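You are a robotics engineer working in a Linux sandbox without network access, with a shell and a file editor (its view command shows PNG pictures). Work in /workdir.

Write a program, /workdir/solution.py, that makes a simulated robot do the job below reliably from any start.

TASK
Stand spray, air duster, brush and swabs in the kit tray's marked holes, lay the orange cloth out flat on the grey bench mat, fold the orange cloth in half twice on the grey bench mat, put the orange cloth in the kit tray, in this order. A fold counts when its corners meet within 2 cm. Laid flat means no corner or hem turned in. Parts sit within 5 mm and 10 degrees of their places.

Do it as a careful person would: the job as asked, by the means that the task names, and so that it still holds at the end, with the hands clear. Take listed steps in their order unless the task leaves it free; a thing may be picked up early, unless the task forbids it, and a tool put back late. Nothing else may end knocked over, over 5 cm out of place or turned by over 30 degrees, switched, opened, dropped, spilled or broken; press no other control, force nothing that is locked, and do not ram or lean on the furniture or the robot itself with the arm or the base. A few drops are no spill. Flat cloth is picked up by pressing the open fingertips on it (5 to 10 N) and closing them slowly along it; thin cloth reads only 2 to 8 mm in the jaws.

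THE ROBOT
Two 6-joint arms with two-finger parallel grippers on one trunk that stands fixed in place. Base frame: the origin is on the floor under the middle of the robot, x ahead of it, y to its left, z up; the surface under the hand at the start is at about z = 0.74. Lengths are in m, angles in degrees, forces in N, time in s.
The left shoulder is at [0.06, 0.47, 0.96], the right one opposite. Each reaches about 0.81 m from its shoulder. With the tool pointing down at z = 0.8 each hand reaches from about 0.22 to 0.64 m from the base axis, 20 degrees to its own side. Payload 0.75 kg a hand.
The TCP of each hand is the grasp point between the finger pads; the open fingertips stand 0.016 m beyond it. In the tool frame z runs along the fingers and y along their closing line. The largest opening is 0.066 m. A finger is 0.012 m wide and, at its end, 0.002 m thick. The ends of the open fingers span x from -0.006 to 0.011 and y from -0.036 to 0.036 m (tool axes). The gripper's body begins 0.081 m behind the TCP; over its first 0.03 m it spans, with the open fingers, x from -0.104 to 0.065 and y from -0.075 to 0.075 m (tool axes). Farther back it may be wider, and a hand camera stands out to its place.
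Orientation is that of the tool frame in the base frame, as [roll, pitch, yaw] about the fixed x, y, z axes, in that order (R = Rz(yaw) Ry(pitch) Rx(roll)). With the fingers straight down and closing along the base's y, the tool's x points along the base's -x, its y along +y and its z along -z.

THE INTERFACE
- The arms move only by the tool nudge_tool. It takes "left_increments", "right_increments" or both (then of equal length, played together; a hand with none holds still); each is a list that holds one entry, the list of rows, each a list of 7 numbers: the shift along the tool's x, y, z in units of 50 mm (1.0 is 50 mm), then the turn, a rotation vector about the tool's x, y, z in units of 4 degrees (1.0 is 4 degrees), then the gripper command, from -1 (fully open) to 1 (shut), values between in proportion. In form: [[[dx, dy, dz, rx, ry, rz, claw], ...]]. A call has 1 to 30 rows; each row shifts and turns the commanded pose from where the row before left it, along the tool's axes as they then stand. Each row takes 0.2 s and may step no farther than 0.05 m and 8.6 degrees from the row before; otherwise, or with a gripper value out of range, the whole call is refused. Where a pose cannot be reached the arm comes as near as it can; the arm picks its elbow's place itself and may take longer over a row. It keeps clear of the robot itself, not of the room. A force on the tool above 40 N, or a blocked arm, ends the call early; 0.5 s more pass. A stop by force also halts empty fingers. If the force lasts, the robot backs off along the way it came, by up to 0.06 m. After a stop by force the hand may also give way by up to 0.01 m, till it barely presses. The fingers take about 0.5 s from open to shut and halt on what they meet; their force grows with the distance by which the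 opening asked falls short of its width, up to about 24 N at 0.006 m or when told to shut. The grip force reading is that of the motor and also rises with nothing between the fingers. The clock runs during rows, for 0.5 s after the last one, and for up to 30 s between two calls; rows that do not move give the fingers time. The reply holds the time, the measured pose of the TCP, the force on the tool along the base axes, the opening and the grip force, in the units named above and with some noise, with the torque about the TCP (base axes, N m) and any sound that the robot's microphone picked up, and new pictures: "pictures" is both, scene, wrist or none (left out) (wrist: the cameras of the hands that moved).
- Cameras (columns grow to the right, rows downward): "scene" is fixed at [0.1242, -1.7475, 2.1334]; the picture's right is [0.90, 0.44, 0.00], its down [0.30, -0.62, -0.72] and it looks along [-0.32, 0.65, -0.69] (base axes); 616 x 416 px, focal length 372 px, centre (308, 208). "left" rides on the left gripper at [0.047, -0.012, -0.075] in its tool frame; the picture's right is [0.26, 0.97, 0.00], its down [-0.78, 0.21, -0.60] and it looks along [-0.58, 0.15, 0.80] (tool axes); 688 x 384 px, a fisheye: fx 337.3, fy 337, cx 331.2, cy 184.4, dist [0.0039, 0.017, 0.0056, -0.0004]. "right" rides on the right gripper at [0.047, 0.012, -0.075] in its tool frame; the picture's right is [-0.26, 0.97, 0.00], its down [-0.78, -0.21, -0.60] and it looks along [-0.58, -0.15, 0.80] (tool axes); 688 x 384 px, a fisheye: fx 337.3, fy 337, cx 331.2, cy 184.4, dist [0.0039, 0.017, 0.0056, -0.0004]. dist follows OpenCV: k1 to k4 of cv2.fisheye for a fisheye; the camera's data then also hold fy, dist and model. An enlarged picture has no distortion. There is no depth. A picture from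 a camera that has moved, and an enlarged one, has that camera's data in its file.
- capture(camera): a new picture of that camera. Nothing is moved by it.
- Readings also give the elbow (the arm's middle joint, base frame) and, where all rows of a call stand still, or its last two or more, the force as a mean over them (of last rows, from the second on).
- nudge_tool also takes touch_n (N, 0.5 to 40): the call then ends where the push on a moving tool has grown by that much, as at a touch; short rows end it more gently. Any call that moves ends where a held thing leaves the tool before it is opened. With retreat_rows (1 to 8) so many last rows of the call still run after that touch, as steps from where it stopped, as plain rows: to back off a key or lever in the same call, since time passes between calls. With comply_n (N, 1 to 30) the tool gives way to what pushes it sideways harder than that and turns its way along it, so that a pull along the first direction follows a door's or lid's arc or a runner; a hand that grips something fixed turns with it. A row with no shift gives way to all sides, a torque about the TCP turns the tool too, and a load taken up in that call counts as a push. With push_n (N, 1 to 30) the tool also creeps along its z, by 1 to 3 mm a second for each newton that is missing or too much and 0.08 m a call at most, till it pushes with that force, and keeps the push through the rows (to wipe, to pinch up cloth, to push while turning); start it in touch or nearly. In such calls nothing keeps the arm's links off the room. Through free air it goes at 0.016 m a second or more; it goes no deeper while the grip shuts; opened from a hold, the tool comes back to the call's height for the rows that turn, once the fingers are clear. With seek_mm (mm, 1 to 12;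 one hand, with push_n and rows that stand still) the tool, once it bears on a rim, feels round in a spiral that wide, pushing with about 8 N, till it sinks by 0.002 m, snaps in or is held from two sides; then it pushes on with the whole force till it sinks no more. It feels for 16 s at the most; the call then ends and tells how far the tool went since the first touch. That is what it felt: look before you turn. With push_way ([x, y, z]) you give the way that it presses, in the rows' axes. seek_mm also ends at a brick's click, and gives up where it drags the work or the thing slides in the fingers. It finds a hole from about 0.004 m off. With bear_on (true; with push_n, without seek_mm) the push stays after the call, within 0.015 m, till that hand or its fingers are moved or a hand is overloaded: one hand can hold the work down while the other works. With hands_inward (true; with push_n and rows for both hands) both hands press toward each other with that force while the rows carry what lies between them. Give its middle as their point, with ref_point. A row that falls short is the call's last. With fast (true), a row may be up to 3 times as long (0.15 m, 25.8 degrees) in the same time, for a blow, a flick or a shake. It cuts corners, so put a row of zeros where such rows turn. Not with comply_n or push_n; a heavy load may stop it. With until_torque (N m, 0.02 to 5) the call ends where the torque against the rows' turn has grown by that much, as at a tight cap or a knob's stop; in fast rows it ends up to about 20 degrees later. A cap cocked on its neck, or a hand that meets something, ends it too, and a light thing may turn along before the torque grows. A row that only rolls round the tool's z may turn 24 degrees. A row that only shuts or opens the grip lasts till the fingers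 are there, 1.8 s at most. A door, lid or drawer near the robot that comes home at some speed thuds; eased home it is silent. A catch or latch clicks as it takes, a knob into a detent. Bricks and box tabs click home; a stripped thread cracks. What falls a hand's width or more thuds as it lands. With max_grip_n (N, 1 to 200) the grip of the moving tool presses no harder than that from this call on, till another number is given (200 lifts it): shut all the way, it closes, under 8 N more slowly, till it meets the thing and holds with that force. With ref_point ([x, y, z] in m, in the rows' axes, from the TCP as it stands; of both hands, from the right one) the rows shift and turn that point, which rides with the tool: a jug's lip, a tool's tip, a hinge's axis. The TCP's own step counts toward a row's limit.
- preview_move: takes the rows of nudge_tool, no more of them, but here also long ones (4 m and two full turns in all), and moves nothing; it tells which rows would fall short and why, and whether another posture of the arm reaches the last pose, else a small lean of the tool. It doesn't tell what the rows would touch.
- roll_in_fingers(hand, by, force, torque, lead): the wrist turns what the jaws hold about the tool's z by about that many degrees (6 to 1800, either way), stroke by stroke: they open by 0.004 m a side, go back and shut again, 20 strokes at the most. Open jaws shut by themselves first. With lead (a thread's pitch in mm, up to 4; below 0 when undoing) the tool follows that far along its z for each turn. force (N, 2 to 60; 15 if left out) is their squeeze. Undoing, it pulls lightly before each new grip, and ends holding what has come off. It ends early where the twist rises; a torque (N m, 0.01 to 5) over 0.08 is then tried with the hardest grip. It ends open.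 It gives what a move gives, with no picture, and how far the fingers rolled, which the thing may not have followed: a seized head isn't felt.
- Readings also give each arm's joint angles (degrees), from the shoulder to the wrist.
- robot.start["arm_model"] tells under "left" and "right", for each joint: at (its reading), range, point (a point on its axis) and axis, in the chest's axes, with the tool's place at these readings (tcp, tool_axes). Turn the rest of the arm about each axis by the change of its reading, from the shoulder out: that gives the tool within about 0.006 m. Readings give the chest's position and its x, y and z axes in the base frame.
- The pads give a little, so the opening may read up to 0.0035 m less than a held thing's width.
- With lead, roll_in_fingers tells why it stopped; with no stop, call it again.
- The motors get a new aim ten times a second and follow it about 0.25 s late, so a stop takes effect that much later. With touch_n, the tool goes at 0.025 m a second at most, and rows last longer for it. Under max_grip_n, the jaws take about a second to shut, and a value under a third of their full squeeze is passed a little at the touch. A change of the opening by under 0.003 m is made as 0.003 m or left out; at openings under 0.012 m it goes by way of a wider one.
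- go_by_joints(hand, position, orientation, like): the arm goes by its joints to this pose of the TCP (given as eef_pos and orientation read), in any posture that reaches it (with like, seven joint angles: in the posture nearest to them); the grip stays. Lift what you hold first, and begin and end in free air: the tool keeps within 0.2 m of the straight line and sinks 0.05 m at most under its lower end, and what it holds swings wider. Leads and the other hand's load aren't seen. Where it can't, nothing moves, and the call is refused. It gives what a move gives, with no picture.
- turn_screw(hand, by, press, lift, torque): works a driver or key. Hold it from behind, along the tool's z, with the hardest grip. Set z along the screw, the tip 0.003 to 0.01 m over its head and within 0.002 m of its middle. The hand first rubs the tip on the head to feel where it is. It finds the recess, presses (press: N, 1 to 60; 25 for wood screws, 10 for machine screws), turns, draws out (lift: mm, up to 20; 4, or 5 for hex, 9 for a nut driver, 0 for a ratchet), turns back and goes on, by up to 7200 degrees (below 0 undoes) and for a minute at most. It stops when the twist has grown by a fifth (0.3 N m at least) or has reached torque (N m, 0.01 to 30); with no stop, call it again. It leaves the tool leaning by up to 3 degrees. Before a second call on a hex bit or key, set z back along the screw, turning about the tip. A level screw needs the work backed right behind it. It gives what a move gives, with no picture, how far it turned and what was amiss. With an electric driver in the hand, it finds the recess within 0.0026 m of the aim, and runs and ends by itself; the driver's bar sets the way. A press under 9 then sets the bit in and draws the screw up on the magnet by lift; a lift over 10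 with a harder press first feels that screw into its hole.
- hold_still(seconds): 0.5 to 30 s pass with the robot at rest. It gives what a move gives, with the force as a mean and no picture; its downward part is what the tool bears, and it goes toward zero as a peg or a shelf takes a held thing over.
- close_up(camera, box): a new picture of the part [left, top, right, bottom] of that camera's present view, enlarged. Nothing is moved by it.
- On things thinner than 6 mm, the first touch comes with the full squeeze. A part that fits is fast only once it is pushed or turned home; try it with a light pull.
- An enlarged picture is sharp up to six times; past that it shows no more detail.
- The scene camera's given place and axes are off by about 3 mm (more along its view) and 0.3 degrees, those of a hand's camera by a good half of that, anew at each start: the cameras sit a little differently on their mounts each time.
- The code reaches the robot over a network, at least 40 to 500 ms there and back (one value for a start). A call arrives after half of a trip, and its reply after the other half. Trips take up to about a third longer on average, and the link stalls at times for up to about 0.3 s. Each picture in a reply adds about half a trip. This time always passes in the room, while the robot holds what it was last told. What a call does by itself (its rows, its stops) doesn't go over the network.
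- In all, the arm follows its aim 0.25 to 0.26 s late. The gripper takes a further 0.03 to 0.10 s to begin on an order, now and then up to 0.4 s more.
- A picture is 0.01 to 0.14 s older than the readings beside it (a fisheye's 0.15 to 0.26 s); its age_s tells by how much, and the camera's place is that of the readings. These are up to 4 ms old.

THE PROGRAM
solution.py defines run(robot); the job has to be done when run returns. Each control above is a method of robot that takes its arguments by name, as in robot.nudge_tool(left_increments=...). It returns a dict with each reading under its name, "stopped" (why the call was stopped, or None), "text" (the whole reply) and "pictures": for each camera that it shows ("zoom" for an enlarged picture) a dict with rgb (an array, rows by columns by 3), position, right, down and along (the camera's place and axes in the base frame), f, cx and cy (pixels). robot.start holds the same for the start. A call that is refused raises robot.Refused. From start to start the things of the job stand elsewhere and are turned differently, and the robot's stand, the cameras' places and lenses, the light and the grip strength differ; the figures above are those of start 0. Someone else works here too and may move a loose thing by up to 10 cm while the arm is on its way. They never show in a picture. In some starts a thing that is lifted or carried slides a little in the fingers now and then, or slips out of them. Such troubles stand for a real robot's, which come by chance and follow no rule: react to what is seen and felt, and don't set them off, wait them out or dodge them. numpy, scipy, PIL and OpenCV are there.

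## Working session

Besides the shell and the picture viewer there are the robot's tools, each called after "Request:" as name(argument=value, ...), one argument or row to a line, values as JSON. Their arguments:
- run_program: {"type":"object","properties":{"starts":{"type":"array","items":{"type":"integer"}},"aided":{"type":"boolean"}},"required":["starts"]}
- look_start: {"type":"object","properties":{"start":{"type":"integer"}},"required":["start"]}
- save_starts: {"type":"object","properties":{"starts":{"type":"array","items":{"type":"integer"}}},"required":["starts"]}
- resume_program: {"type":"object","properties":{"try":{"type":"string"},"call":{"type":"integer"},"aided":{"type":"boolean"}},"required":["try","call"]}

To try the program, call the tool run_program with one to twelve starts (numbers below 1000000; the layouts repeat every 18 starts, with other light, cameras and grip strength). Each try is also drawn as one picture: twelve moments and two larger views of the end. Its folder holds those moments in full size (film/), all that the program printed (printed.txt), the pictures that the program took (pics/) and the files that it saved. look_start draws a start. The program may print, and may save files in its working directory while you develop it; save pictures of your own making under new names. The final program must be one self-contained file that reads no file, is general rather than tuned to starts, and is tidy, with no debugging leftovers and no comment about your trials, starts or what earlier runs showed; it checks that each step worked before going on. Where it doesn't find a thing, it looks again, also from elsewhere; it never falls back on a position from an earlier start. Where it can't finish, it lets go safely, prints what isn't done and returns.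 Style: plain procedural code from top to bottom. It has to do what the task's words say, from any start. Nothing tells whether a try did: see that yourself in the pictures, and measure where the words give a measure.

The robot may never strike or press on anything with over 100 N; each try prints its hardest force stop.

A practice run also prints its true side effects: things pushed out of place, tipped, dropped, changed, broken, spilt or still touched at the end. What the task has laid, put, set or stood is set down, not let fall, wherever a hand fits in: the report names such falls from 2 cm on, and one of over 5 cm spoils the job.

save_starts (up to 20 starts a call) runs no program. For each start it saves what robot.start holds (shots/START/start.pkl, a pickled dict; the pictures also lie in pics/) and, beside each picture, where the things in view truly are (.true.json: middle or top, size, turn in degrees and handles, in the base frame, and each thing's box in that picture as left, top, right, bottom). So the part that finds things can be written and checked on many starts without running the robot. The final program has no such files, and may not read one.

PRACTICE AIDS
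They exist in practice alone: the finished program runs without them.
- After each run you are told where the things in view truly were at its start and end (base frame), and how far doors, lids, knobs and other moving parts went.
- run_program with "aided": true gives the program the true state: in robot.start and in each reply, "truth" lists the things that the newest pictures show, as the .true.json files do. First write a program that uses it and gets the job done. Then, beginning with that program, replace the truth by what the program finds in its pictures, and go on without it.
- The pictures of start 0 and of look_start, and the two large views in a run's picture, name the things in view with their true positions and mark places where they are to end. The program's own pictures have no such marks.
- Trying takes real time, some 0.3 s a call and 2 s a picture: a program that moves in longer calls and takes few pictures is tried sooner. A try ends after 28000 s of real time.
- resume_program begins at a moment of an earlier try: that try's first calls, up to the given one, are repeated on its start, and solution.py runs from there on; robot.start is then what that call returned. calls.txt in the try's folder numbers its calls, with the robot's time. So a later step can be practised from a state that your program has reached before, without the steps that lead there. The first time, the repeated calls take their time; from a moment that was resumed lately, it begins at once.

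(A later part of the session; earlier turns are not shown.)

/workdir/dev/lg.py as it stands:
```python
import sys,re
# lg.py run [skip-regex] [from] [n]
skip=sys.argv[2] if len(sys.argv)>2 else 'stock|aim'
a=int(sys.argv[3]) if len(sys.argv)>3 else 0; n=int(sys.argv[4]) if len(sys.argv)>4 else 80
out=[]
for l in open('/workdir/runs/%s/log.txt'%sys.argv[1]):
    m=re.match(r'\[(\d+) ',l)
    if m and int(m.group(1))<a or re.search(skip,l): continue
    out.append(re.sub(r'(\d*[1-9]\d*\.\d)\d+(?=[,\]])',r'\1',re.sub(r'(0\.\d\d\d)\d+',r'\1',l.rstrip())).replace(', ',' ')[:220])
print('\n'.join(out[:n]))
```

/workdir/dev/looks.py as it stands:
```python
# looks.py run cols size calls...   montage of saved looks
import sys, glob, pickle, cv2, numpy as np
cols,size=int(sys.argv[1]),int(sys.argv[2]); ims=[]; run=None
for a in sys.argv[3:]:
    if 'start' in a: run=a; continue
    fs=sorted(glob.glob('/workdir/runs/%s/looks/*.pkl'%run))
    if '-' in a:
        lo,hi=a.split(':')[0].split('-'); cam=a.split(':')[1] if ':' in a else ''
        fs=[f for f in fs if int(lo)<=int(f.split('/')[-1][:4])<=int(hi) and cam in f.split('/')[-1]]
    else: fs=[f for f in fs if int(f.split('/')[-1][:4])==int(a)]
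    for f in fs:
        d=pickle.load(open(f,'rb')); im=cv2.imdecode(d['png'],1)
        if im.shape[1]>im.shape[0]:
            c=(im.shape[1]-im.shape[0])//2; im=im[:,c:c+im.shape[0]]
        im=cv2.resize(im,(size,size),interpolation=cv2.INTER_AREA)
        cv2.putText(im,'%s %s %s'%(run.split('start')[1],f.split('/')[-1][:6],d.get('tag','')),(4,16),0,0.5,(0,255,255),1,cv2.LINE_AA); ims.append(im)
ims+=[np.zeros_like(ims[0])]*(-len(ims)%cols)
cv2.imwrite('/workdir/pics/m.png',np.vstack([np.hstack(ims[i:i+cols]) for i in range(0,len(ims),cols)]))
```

View /workdir/pics/m.png

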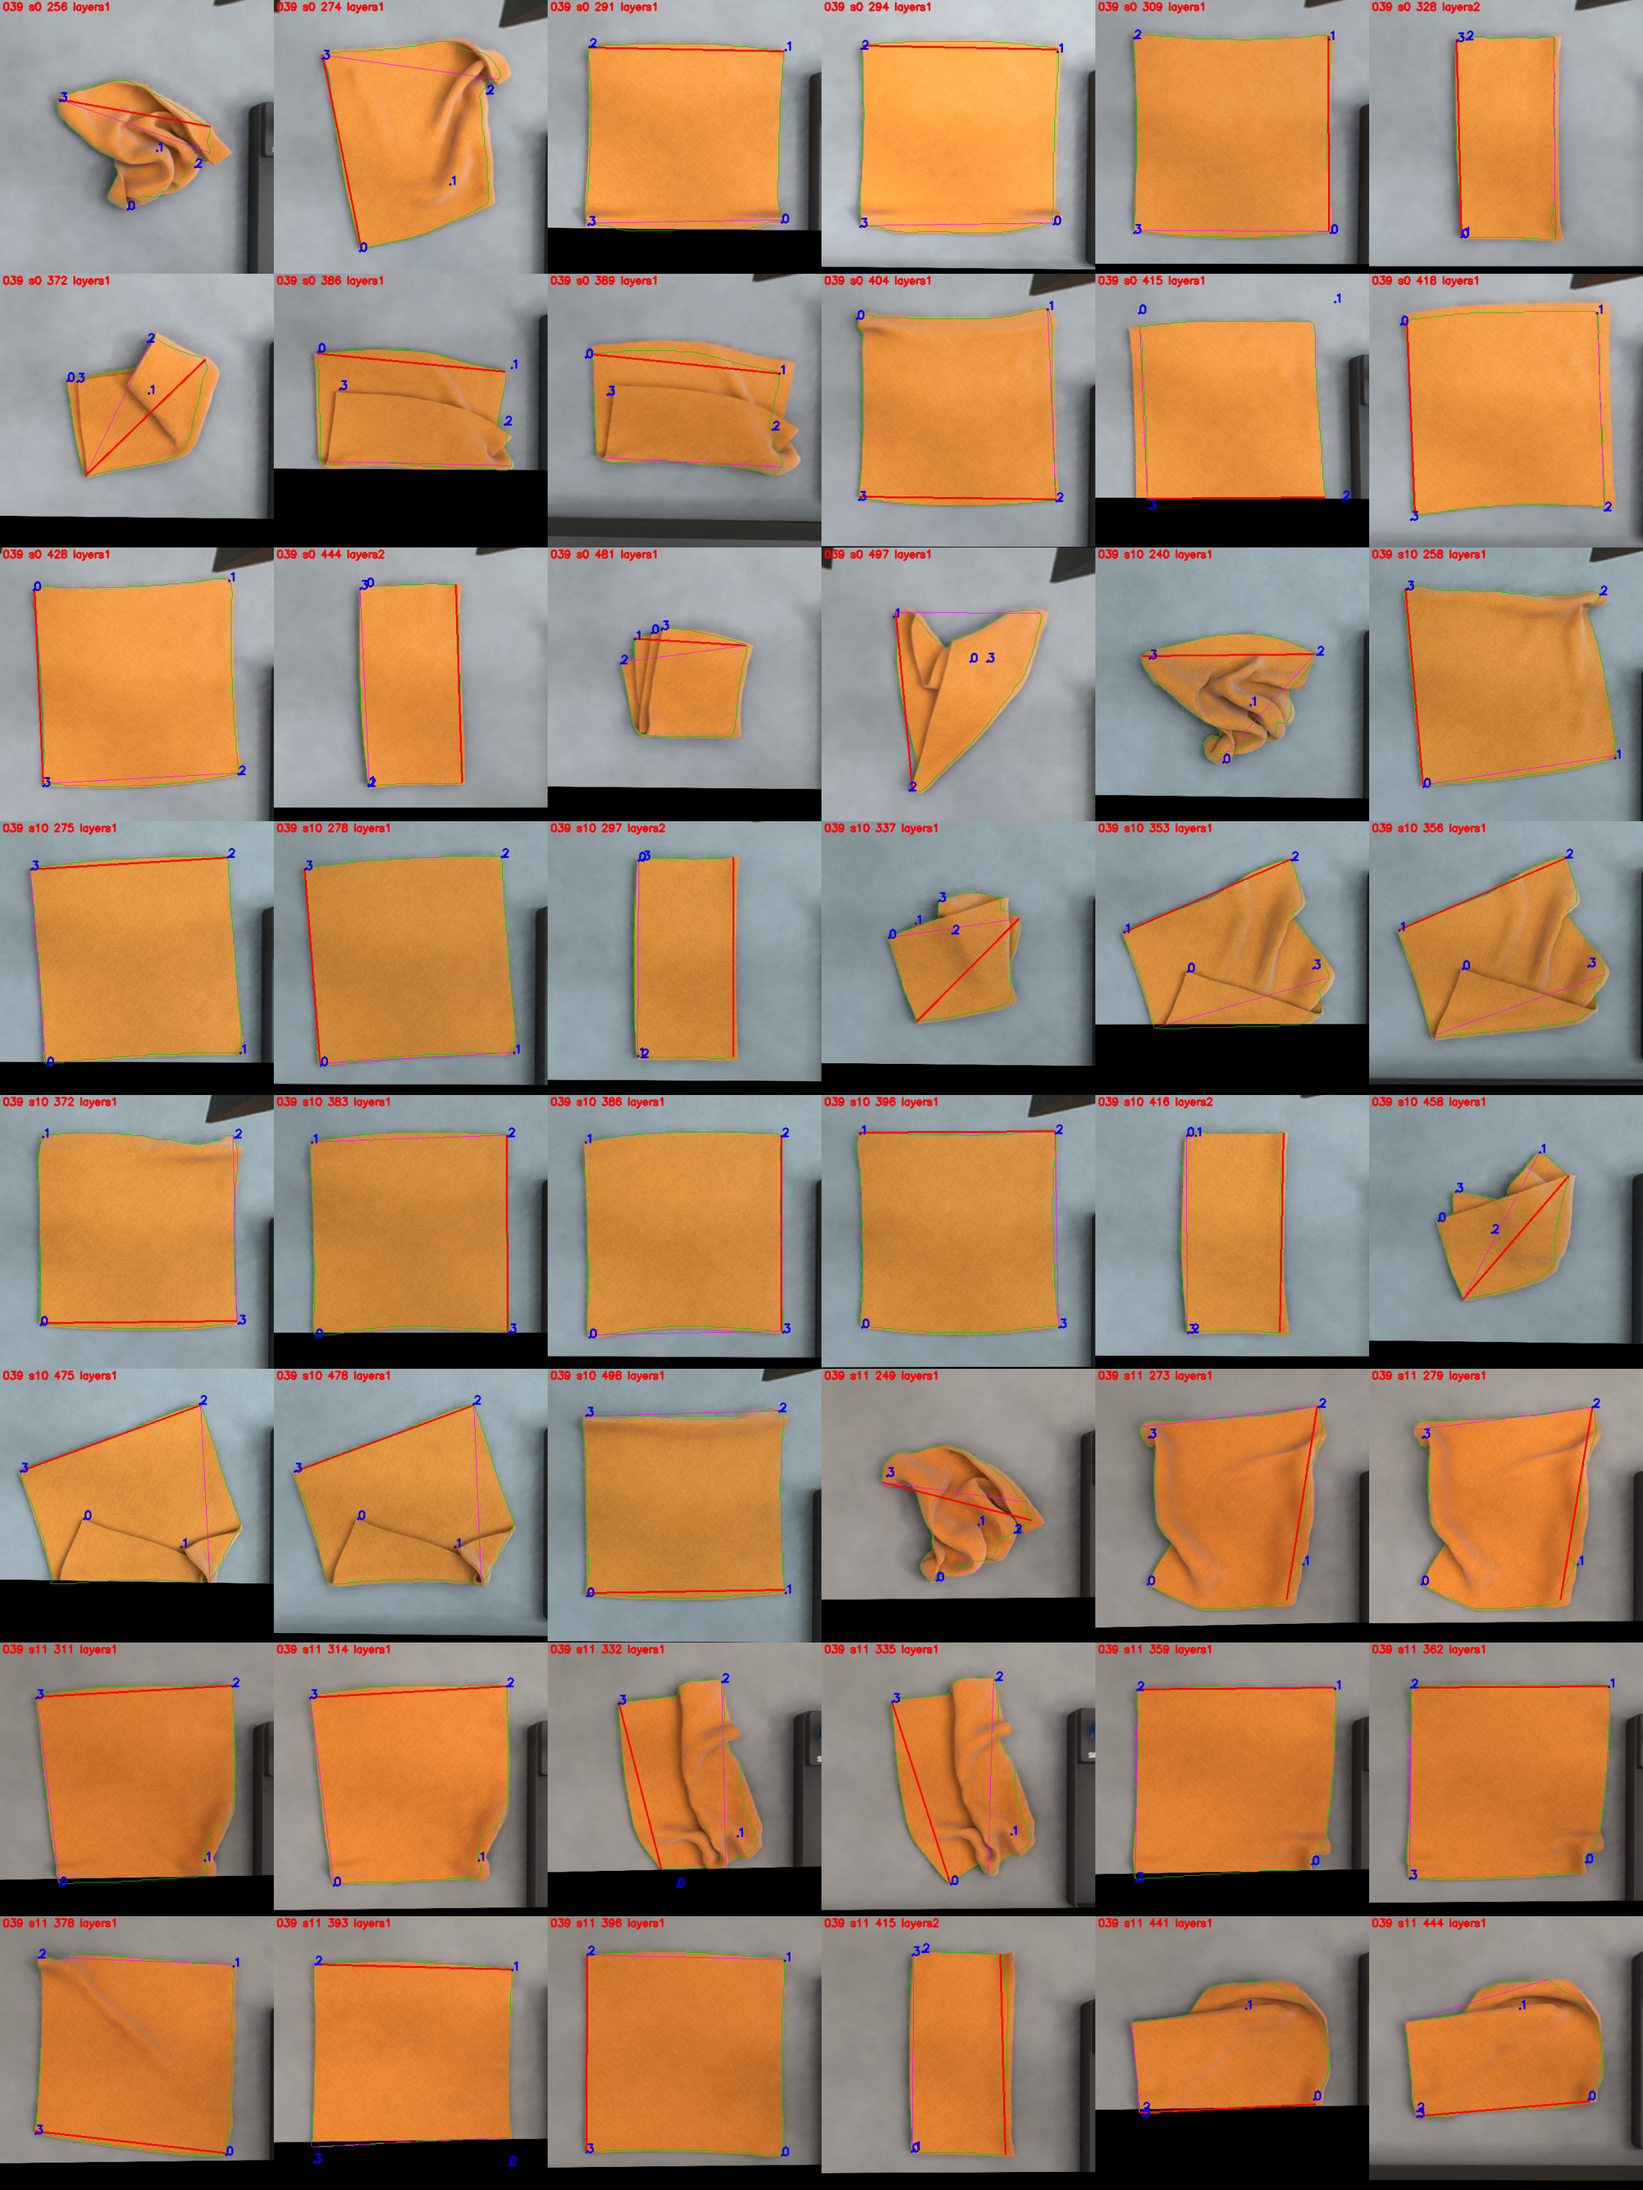

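```bash
cd /workdir; python3 dev/lg.py 039_start0 'SEEN|hems|^ ' 294 42; echo; python3 dev/lg.py 039_start0 'SEEN|hems|^ ' 429 26
```

```text
[295 375]   TRUE 0.95 top 0.769 sides [277 315 286 311] diag [419 423] [[269 -136 745] [546 -142 752] [551 173 743] [265 175 743]]
[295 375] STROKE [([0.536 0.154] [0.617 0.158] [0.0 20.0 0.0]) ([0.532 -0.122] [0.611 -0.129] [30.0 20.0 0.0])]
[303 385] stroke [(array([80.2  6.4]) np.float64(746.8) array([-2.5  1.   3.8])) (array([79.9 -7.6]) np.float64(743.9) array([-2.  -1.2  3.5]))]
[304 387] stroke [(array([46.1 12.7]) np.float64(746.5) array([-7.3  3.6  5.4])) (array([ 52.3 -14.5]) np.float64(743.7) array([-9.5 -3.1  4.8]))]
[305 388] stroke [(array([15.084   8.9]) np.float64(746.6) array([-8.4  2.8  5.2])) (array([ 16.275  -13.5]) np.float64(743.4) array([-9.4 -1.   6.6]))]
[306 390] stroke [(array([1.0 3.3]) np.float64(746.5) array([-9.2  1.5  4.3])) (array([ 2.1 -7.0]) np.float64(743.5) array([-10.5  -1.4   6.4]))]
[310 395]   TRUE 0.99 top 0.752 sides [311 313 313 316] diag [445 441] [[309 -143 747] [620 -140 752] [622 173 743] [309 173 743]]
[310 395] FLAT
[317 406] down [('left' array([-0.363  0.874  4.5]) np.float64(9.2)) ('right' array([-0.604  0.631  2.1]) np.float64(11.6))]
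[319 414] pinched [0.005 0.005]
[320 416] carried [0.005 0.005] ([[441 -144 754] [458 -140 752] [479 173 755] [460 170 752]] 0.09 0.909)
[321 419] carried [0.005 0.005] ([[284 -4 772] [301 -16 770] [535 187 772] [521 199 769]] 0.1 0.927)
[322 422] carried [0.005 0.005] ([[256 189 767] [260 168 766] [573 166 753] [570 178 751]] 0.07 0.92)
[323 426] carried [0.005 0.005] ([[262 135 752] [266 131 743] [581 127 744] [577 141 750]] 0.5 0.774)
[329 438]   TRUE 0.52 top 0.764 sides [6 315 16 315] diag [319 311] [[262 135 752] [266 131 743] [581 127 744] [577 142 749]]
[329 438] FOLDED1
[335 446] down [('left' array([ 0.138 -1.7  9.4]) np.float64(8.6))]
[337 455] pinched [0.005]
[339 457] bare -0.009 ([[289 154 759] [266 131 743] [581 127 748] [535 158 743]] 0.48 0.786)
[351 478] down [('left' array([-0.946  0.009  9.3]) np.float64(7.7)) ('right' array([ 2.4 -1.3  5.8]) np.float64(8.0))]
[352 478] STOP stopped in row 6 (right hand): the held thing left the tool; the commanded pose is now the measured one
[353 480] STOP stopped in row 1 (right hand): the held thing left the tool; the commanded pose is now the measured one
[360 489] pinched [0.005 0.007]
[361 491] carried [0.005 0.006] ([[405 161 797] [342 70 743] [511 42 747] [445 145 805]] 0.18 0.942)
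[362 493] carried [0.003 0.006] ([[497 136 806] [428 5 743] [509 11 743] [522 121 816]] 0.14 0.954)
[363 493] hang2 cloth [[0.497 0.136 0.807] [0.428 0.005 0.743] [0.509 0.011 0.743] [0.519 0.121 0.816]] 0.14 0.954
[364 493] TEXT left hand out of reach approached as far as the arm can: row 14 (row 14: joint 6 at its end (1 is at the shoulder); short by 0.003 m and 3.0 degrees)
[366 498] MISSED out of reach
[367 498] TEXT left hand out of reach approached as far as the arm can: row 2 (row 2: joint 6 at its end (1 is at the shoulder); short by 0.004 m and 2.0 degrees)
[373 509]   TRUE 0.35 top 0.788 sides [133 83 130 16] diag [144 117] [[449 137 743] [428 5 742] [511 8 744] [448 121 751]]
[376 515] down [('left' array([-2.2  3.7  5.4]) np.float64(12.3)) ('right' array([ 2.4 -3.0  7.1]) np.float64(9.2))]
[378 519] pinched [0.003 0.008]
[380 525] carried [0.003 0.007] ([[679 172 862] [703 -121 908] [709 -95 1005] [701 144 943]] 0.22 1.052)
[381 525] hang cloth [[0.67 0.173 0.862] [0.7 -0.125 0.909] [0.709 -0.095 1.0] [0.698 0.144 0.942]] 0.21 1.052
[382 530] carried [0.003 0.006] ([[447 178 743] [420 -133 743] [329 -121 746] [386 144 748]] 0.55 0.778)
[387 539]   TRUE 0.57 top 0.774 sides [312 92 271 69] diag [322 278] [[446 178 743] [420 -133 743] [329 -122 745] [386 144 748]]
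[390 541]   TRUE 0.57 top 0.774 sides [312 92 271 69] diag [322 278] [[446 178 743] [420 -133 743] [329 -122 745] [386 144 748]]
[394 549] down [('left' array([-2.0  3.1  3.9]) np.float64(9.5)) ('right' array([-3.185  -3.2  2.142 ]) np.float64(7.6))]
[396 554] pinched [0.004 0.003]
[398 559] carried [0.004 0.003] ([[260 182 1040] [258 -128 1020] [216 -116 769] [239 181 772]] 0.13 1.051)
[399 559] hang cloth [[0.26 0.182 1.0] [0.258 -0.128 1.0] [0.221 -0.115 0.769] [0.245 0.182 0.772]] 0.14 1.051
[400 564] carried [0.004 0.003] ([[605 187 753] [613 -129 743] [327 -137 749] [329 181 745]] 0.91 0.763)

[429 610]   TRUE 0.99 top 0.751 sides [315 312 315 316] diag [443 446] [[632 191 743] [647 -123 743] [336 -138 751] [317 177 745]]
[429 610] FLAT
[433 618] down [('left' array([-2.2  1.9  4.391 ]) np.float64(9.7)) ('right' array([-1.4 -2.5  2.0]) np.float64(10.6))]
[435 627] pinched [0.004 0.006]
[436 629] carried [0.004 0.004] ([[474 186 745] [492 -129 743] [448 -130 749] [464 181 744]] 0.15 0.901)
[437 632] carried [0.004 0.004] ([[535 194 765] [309 -23 751] [286 6 756] [519 206 764]] 0.09 0.92)
[438 636] carried [0.004 0.004] ([[565 172 743] [254 162 759] [259 211 764] [562 204 743]] 0.09 0.914)
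[439 639] carried [0.003 0.004] ([[577 133 743] [259 130 744] [256 129 754] [573 143 750]] 0.5 0.77)
[445 655]   TRUE 0.52 top 0.757 sides [318 2 316 11] diag [320 314] [[577 133 743] [259 130 744] [257 130 756] [573 143 750]]
[445 655] FOLDED1
[448 662] down [('left' array([-1.693   3.6  9.1]) np.float64(6.2))]
[450 666] pinched [0.003]
[452 668] bare -0.007 ([[576 133 744] [262 132 745] [287 156 756] [522 160 745]] 0.49 0.779)
[460 680] down [('left' array([-2.3  2.0  7.7]) np.float64(9.1)) ('right' array([-3.2 -2.5  4.7]) np.float64(7.6))]
[462 689] pinched [0.007 0.0]
[468 694] down [('right' array([2.164  1.1 4.0]) np.float64(11.9))]
[470 699] pinched [0.006]
[471 701] carried [0.007 0.006] ([[432 134 754] [424 155 760] [400 178 794] [439 121 756]] 0.11 0.922)
[472 703] carried [0.007 0.006] ([[533 100 765] [525 123 767] [493 148 798] [541 84 766]] 0.11 0.93)
[473 703] hang2 cloth [[0.527 0.1 0.764] [0.519 0.124 0.766] [0.489 0.148 0.799] [0.535 0.085 0.765]] 0.11 0.93
[474 703] TEXT left hand out of reach approached as far as the arm can: row 14 (row 14: joint 6 at its end (1 is at the shoulder); short by 0.004 m and 4.0 degrees)
[476 709] MISSED out of reach
[477 709] TEXT left hand out of reach approached as far as the arm can: row 1 (row 1: joint 6 at its end (1 is at the shoulder); short by 0.003 m and 2.0 degrees)
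[482 718]   TRUE 0.3 top 0.783 sides [29 46 87 17] diag [71 46] [[479 99 751] [470 126 743] [430 149 743] [485 83 757]]
[486 726] down [('left' array([-2.7 -1.0  5.6]) np.float64(9.3)) ('right' array([ 1.6 -2.4  2.4]) np.float64(8.8))]
[487 726] STOP stopped in row 3 (right hand): the held thing left the tool; the commanded pose is now the measured one
```

```bash
cd /workdir; python3 dev/lg.py 039_start10 'SEEN|hems|^ ' 296 20; echo; python3 dev/lg.py 039_start10 'SEEN|hems|^ ' 415 20; echo;  python3 dev/lg.py 039_start11 'SEEN|hems|^ ' 414 20; cat dev/e15.py
```

```text
[298 400]   TRUE 0.5 top 0.761 sides [314 6 318 7] diag [316 316] [[578 132 751] [264 133 761] [262 127 745] [580 125 745]]
[298 400] FOLDED1
[305 410] down [('left' array([-0.168 -1.5  8.1]) np.float64(9.3))]
[306 410] STOP stopped in row 5 (left hand): the held thing left the tool; the commanded pose is now the measured one
[308 420] pinched [0.005]
[310 421] bare -0.005 ([[545 153 768] [299 149 758] [262 127 746] [580 125 745]] 0.49 0.786)
[323 438] down [('left' array([ 0.500 -1.2  6.9]) np.float64(9.0)) ('right' array([-0.391 -2.4  4.7]) np.float64(8.4))]
[324 438] STOP stopped in row 6 (right hand): the held thing left the tool; the commanded pose is now the measured one
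[326 450] pinched [0.002 0.006]
[327 452] carried [0.002 0.006] ([[441 169 814] [381 131 775] [352 89 743] [483 87 743]] 0.18 0.938)
[328 454] carried [0.002 0.006] ([[508 145 825] [462 103 785] [443 48 743] [505 47 743]] 0.14 0.95)
[329 454] hang2 cloth [[0.502 0.144 0.824] [0.461 0.103 0.786] [0.443 0.048 0.743] [0.505 0.047 0.743]] 0.14 0.95
[330 454] TEXT left hand out of reach approached as far as the arm can: row 11 (row 11: the arm can't take that pose from this posture; short by 0.005 m and 2.0 degrees)
[332 458] MISSED out of reach
[338 468]   TRUE 0.33 top 0.784 sides [49 61 56 99] diag [102 52] [[436 149 744] [459 106 743] [443 47 743] [495 69 743]]
[343 478] down [('left' array([-0.470  1.1  4.4]) np.float64(11.0)) ('right' array([ 0.373 -2.1  5.1]) np.float64(8.5))]
[345 483] pinched [0.004 0.003]
[347 490] carried [0.003 0.003] ([[689 87 995] [598 168 876] [656 -22 762] [625 -97 933]] 0.18 1.051)
[348 490] hang cloth [[0.688 0.087 0.994] [0.606 0.175 0.875] [0.652 -0.021 0.762] [0.63 -0.096 0.931]] 0.18 1.051
[349 495] carried [0.003 0.003] ([[323 85 754] [405 211 743] [523 -56 755] [348 -92 747]] 0.6 0.779)

[417 626]   TRUE 0.51 top 0.766 sides [14 316 6 317] diag [316 317] [[580 137 743] [580 123 743] [264 129 743] [263 135 754]]
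[417 626] FOLDED1
[425 637] down [('left' array([ 0.619 -0.253  7.7]) np.float64(8.3))]
[427 642] pinched [0.004]
[429 644] bare -0.01 ([[543 163 755] [580 123 745] [266 129 743] [297 151 754]] 0.48 0.788)
[444 668] down [('left' array([ 0.712 -0.402  6.9]) np.float64(10.1)) ('right' array([ 6.8 -3.3  7.1]) np.float64(7.4))]
[446 677] pinched [0.002 0.005]
[447 679] carried [0.002 0.005] ([[423 157 809] [505 56 743] [342 104 746] [369 139 770]] 0.2 0.935)
[448 681] carried [0.002 0.005] ([[504 130 821] [546 20 743] [412 48 743] [455 110 778]] 0.17 0.947)
[449 681] hang2 cloth [[0.493 0.13 0.821] [0.546 0.02 0.743] [0.412 0.048 0.743] [0.451 0.109 0.779]] 0.17 0.947
[450 681] TEXT left hand out of reach approached as far as the arm can: row 12 (row 12: the arm can't take that pose from this posture; short by 0.005 m and 2.0 degrees)
[452 686] MISSED out of reach
[453 686] TEXT left hand out of reach approached as far as the arm can: row 1 (row 1: the arm can't take that pose from this posture; short by 0.004 m and 2.0 degrees)
[459 701]   TRUE 0.32 top 0.793 sides [197 150 88 55] diag [88 149] [[430 133 743] [540 -31 744] [411 47 743] [477 105 743]]
[464 711] down [('left' array([0.232 1.1 4.7]) np.float64(8.6)) ('right' array([-1.5 -1.3  2.9]) np.float64(9.2))]
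[465 711] STOP stopped in row 4 (left hand): the held thing left the tool; the commanded pose is now the measured one
[467 722] pinched [0.003 0.007]
[469 729] carried [0.003 0.006] ([[617 105 1052] [692 -112 1055] [703 -52 781] [618 210 872]] 0.15 1.078)
[470 729] hang cloth [[0.619 0.105 1.0] [0.692 -0.112 1.0] [0.712 -0.05 0.783] [0.629 0.212 0.871]] 0.15 1.076
[471 735] carried [0.003 0.006] ([[347 105 748] [316 -117 753] [542 -67 746] [433 222 743]] 0.7 0.786)

[416 589]   TRUE 0.5 top 0.777 sides [5 318 17 316] diag [321 313] [[263 191 749] [266 187 743] [584 174 743] [579 190 745]]
[422 599] down [('left' array([0.478 0.813 4.6]) np.float64(7.7)) ('right' array([2.1 2.2 7.7]) np.float64(7.2))]
[423 599] STOP stopped in row 6 (right hand): the held thing left the tool; the commanded pose is now the measured one
[432 613] pinched [0.01 0.005]
[435 623] carried [0.007 0.005] ([[600 -2 1035] [521 97 829] [594 269 1048] [592 260 1047]] 0.25 1.071)
[436 623] hang cloth [[0.6 -0.002 1.0] [0.524 0.099 0.828] [0.594 0.269 1.0] [0.592 0.26 1.0]] 0.25 1.071
[437 628] carried [0.007 0.005] ([[270 -10 746] [416 101 743] [285 268 762] [283 259 764]] 0.5 0.791)
[442 638]   TRUE 0.54 top 0.787 sides [183 233 9 276] diag [276 240] [[270 -9 743] [416 101 743] [251 266 743] [242 266 744]]
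[445 640]   TRUE 0.54 top 0.787 sides [183 233 9 276] diag [276 240] [[270 -9 743] [416 101 743] [251 266 743] [242 266 744]]
[445 640] FAILED the orange cloth could not be laid out flat
def peel(opened, out, axes, expose, W=0.04, push=7):
    pinch({'left': (opened - out * 0.016, axes)}, W, push, lift=0.02, z=TABLE + 0.012)
    a = tip('left')
    move({'left': [tip_pose(a - out * expose, axes), tip_pose(at_height(a - out * (expose + 0.01), TABLE + 0.018), axes)]}, 0.012)
    film(opened, 0.17, 'peeled')
    world.jaws['left'] = 0.008
    set_jaws({'left': 0.03}, rows=4)
    glide({'left': [(tip('left') + 0.04 * UP, axes), (opened + 0.10 * UP + 0.02 * out, axes)]}, 0.02, rest=2)
    set_jaws({'left': OPEN}, rows=2)
    DEV.tag = 'exposed'; view = look('left', (100, 0, 570, 60)); film(opened, 0.17, 'exposed')
    line = at_height(opened, CLOTH_TOP) + np.arange(-0.05, 0.03, 0.001)[:, None] * out
    edge = line[cloth_votes([view], line) > 0.5][-1]
    log('edge moved', (edge - opened) @ out)
    return at_height(edge, TABLE)

def fold_twice(folded, opened, along, out, frame, inset=0.010, expose=0.035):
    yaw = bearing(along); W = 0.05
    holds = {'left': tool(-90, 28), 'right': tool(90, 30)}
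    spin = turn(UP * np.radians(yaw))
    opened = peel(opened, out, spin @ holds['left'], expose)
    points = {'right': folded + out * 0.015, 'left': opened - out * inset}
    goals = {h: (points[h], spin @ holds[h]) for h in HANDS}
    log('gap', hands_gap(*[tip_pose(*goals[h]) for h in HANDS]), [ease(h, *tip_pose(*goals[h])) for h in HANDS])
    pinch(goals, W, push=9, z=TABLE + 0.012)
    look('left', NEAR); film((folded + opened) / 2, 0.15, tag='gripped')
    half = norm(points['left'] - points['right']) / 2 + 0.004
    here = (*((points['left'] + points['right']) / 2)[:2], np.radians(yaw))
    carry2(here, [(0, 0.84, half, 0), (0, 0.92, half, 0)], holds, 0.025)
    carry2(frame, [(0.08, 0.92, half, 0)], holds, rest=3)
    film((0.48, 0, 0.85), 0.15, tag='hang2')
    carry2(frame, [(0.05, 0.885, half, 0), (-0.055, 0.795, half, 15), (-0.11, 0.772, half, 20)], holds, 0.025)
    film((0.38, 0, 0.78), 0.15, tag='laid2')
    unpinch(HANDS, 0.035)

def steps():
    stock()
    strip = strip_points([look(h, OVER) for h in HANDS])
    fold_twice(*strip, (0.42, 0.02, 0.0))
    watch((0.38, 0.02), 'fold2', 0.32); spread_of_corners()

def run(robot):
    resumed(robot)
    try:
        steps()
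    except Failed as e:
        print('FAILED', e)
```

```bash
cd /workdir; python3 dev/lg.py 035_start4 xxx 0 30; ls runs/035_start4/looks; python3 dev/looks.py 5 380 035_start4 0-36 039_start0 339 363 452 473 039_start10 310 329 429
```

```text
[4 427] strip [0.403 -0.016 0.74] [0.405 0.142 0.74] 0.159
[9 442] pinch left 0.04 [-3.9 1.6 8.6 np.float64(7.1)] [0.7 1.3 8.4 4.5 0.005] lifted 0.004
[11 444] peeled cloth [[0.272 0.152 0.75] [0.248 0.129 0.751] [0.564 0.119 0.744] [0.526 0.152 0.743]] 0.48 0.772
[16 455] exposed cloth [[0.271 0.152 0.751] [0.248 0.129 0.751] [0.565 0.119 0.744] [0.528 0.152 0.743]] 0.49 0.773
[16 455] edge moved -0.005
[16 455] gap 0.040 [np.float64(17.383828531084042) np.float64(19.174288701572095)]
[23 464] STOP stopped in row 5 (right hand): the held thing left the tool; the commanded pose is now the measured one
[28 471] pinch left 0.05 [-1.4 1.1 5.7 np.float64(9.3)] [2.2 -0.5 5.5 10.7 0.005] lifted 0.005
[28 471] pinch right 0.05 [-0.3 -2.7 5.2 np.float64(7.3)] [2.7 -1.8 5.3 6.9 0.007] lifted 0.007
[30 471] gripped cloth [[0.282 0.149 0.753] [0.266 0.133 0.75] [0.545 0.128 0.744] [0.517 0.15 0.743]] 0.46 0.79
[33 476] hang2 cloth [[0.474 0.078 0.781] [0.483 0.078 0.776] [0.509 0.086 0.773] [0.518 0.092 0.792]] 0.11 0.937
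[35 479] laid2 cloth [[0.437 0.082 0.743] [0.449 0.086 0.743] [0.454 0.088 0.751] [0.45 0.091 0.757]] 0.24 0.784
[41 493] fold2 cloth [[0.437 0.082 0.743] [0.449 0.086 0.743] [0.455 0.088 0.751] [0.45 0.092 0.757]] 0.25 0.783
[41 493] apart [[-11.0 -5.0] [1.0 -1.0] [7.0 1.0] [2.0 5.0]] max 0.019
0003_left.pkl
0004_right.pkl
0011_scene.pkl
0015_left.pkl
0016_scene.pkl
0029_left.pkl
0030_scene.pkl
0033_scene.pkl
0035_scene.pkl
0039_left.pkl
0040_right.pkl
0041_scene.pkl
```

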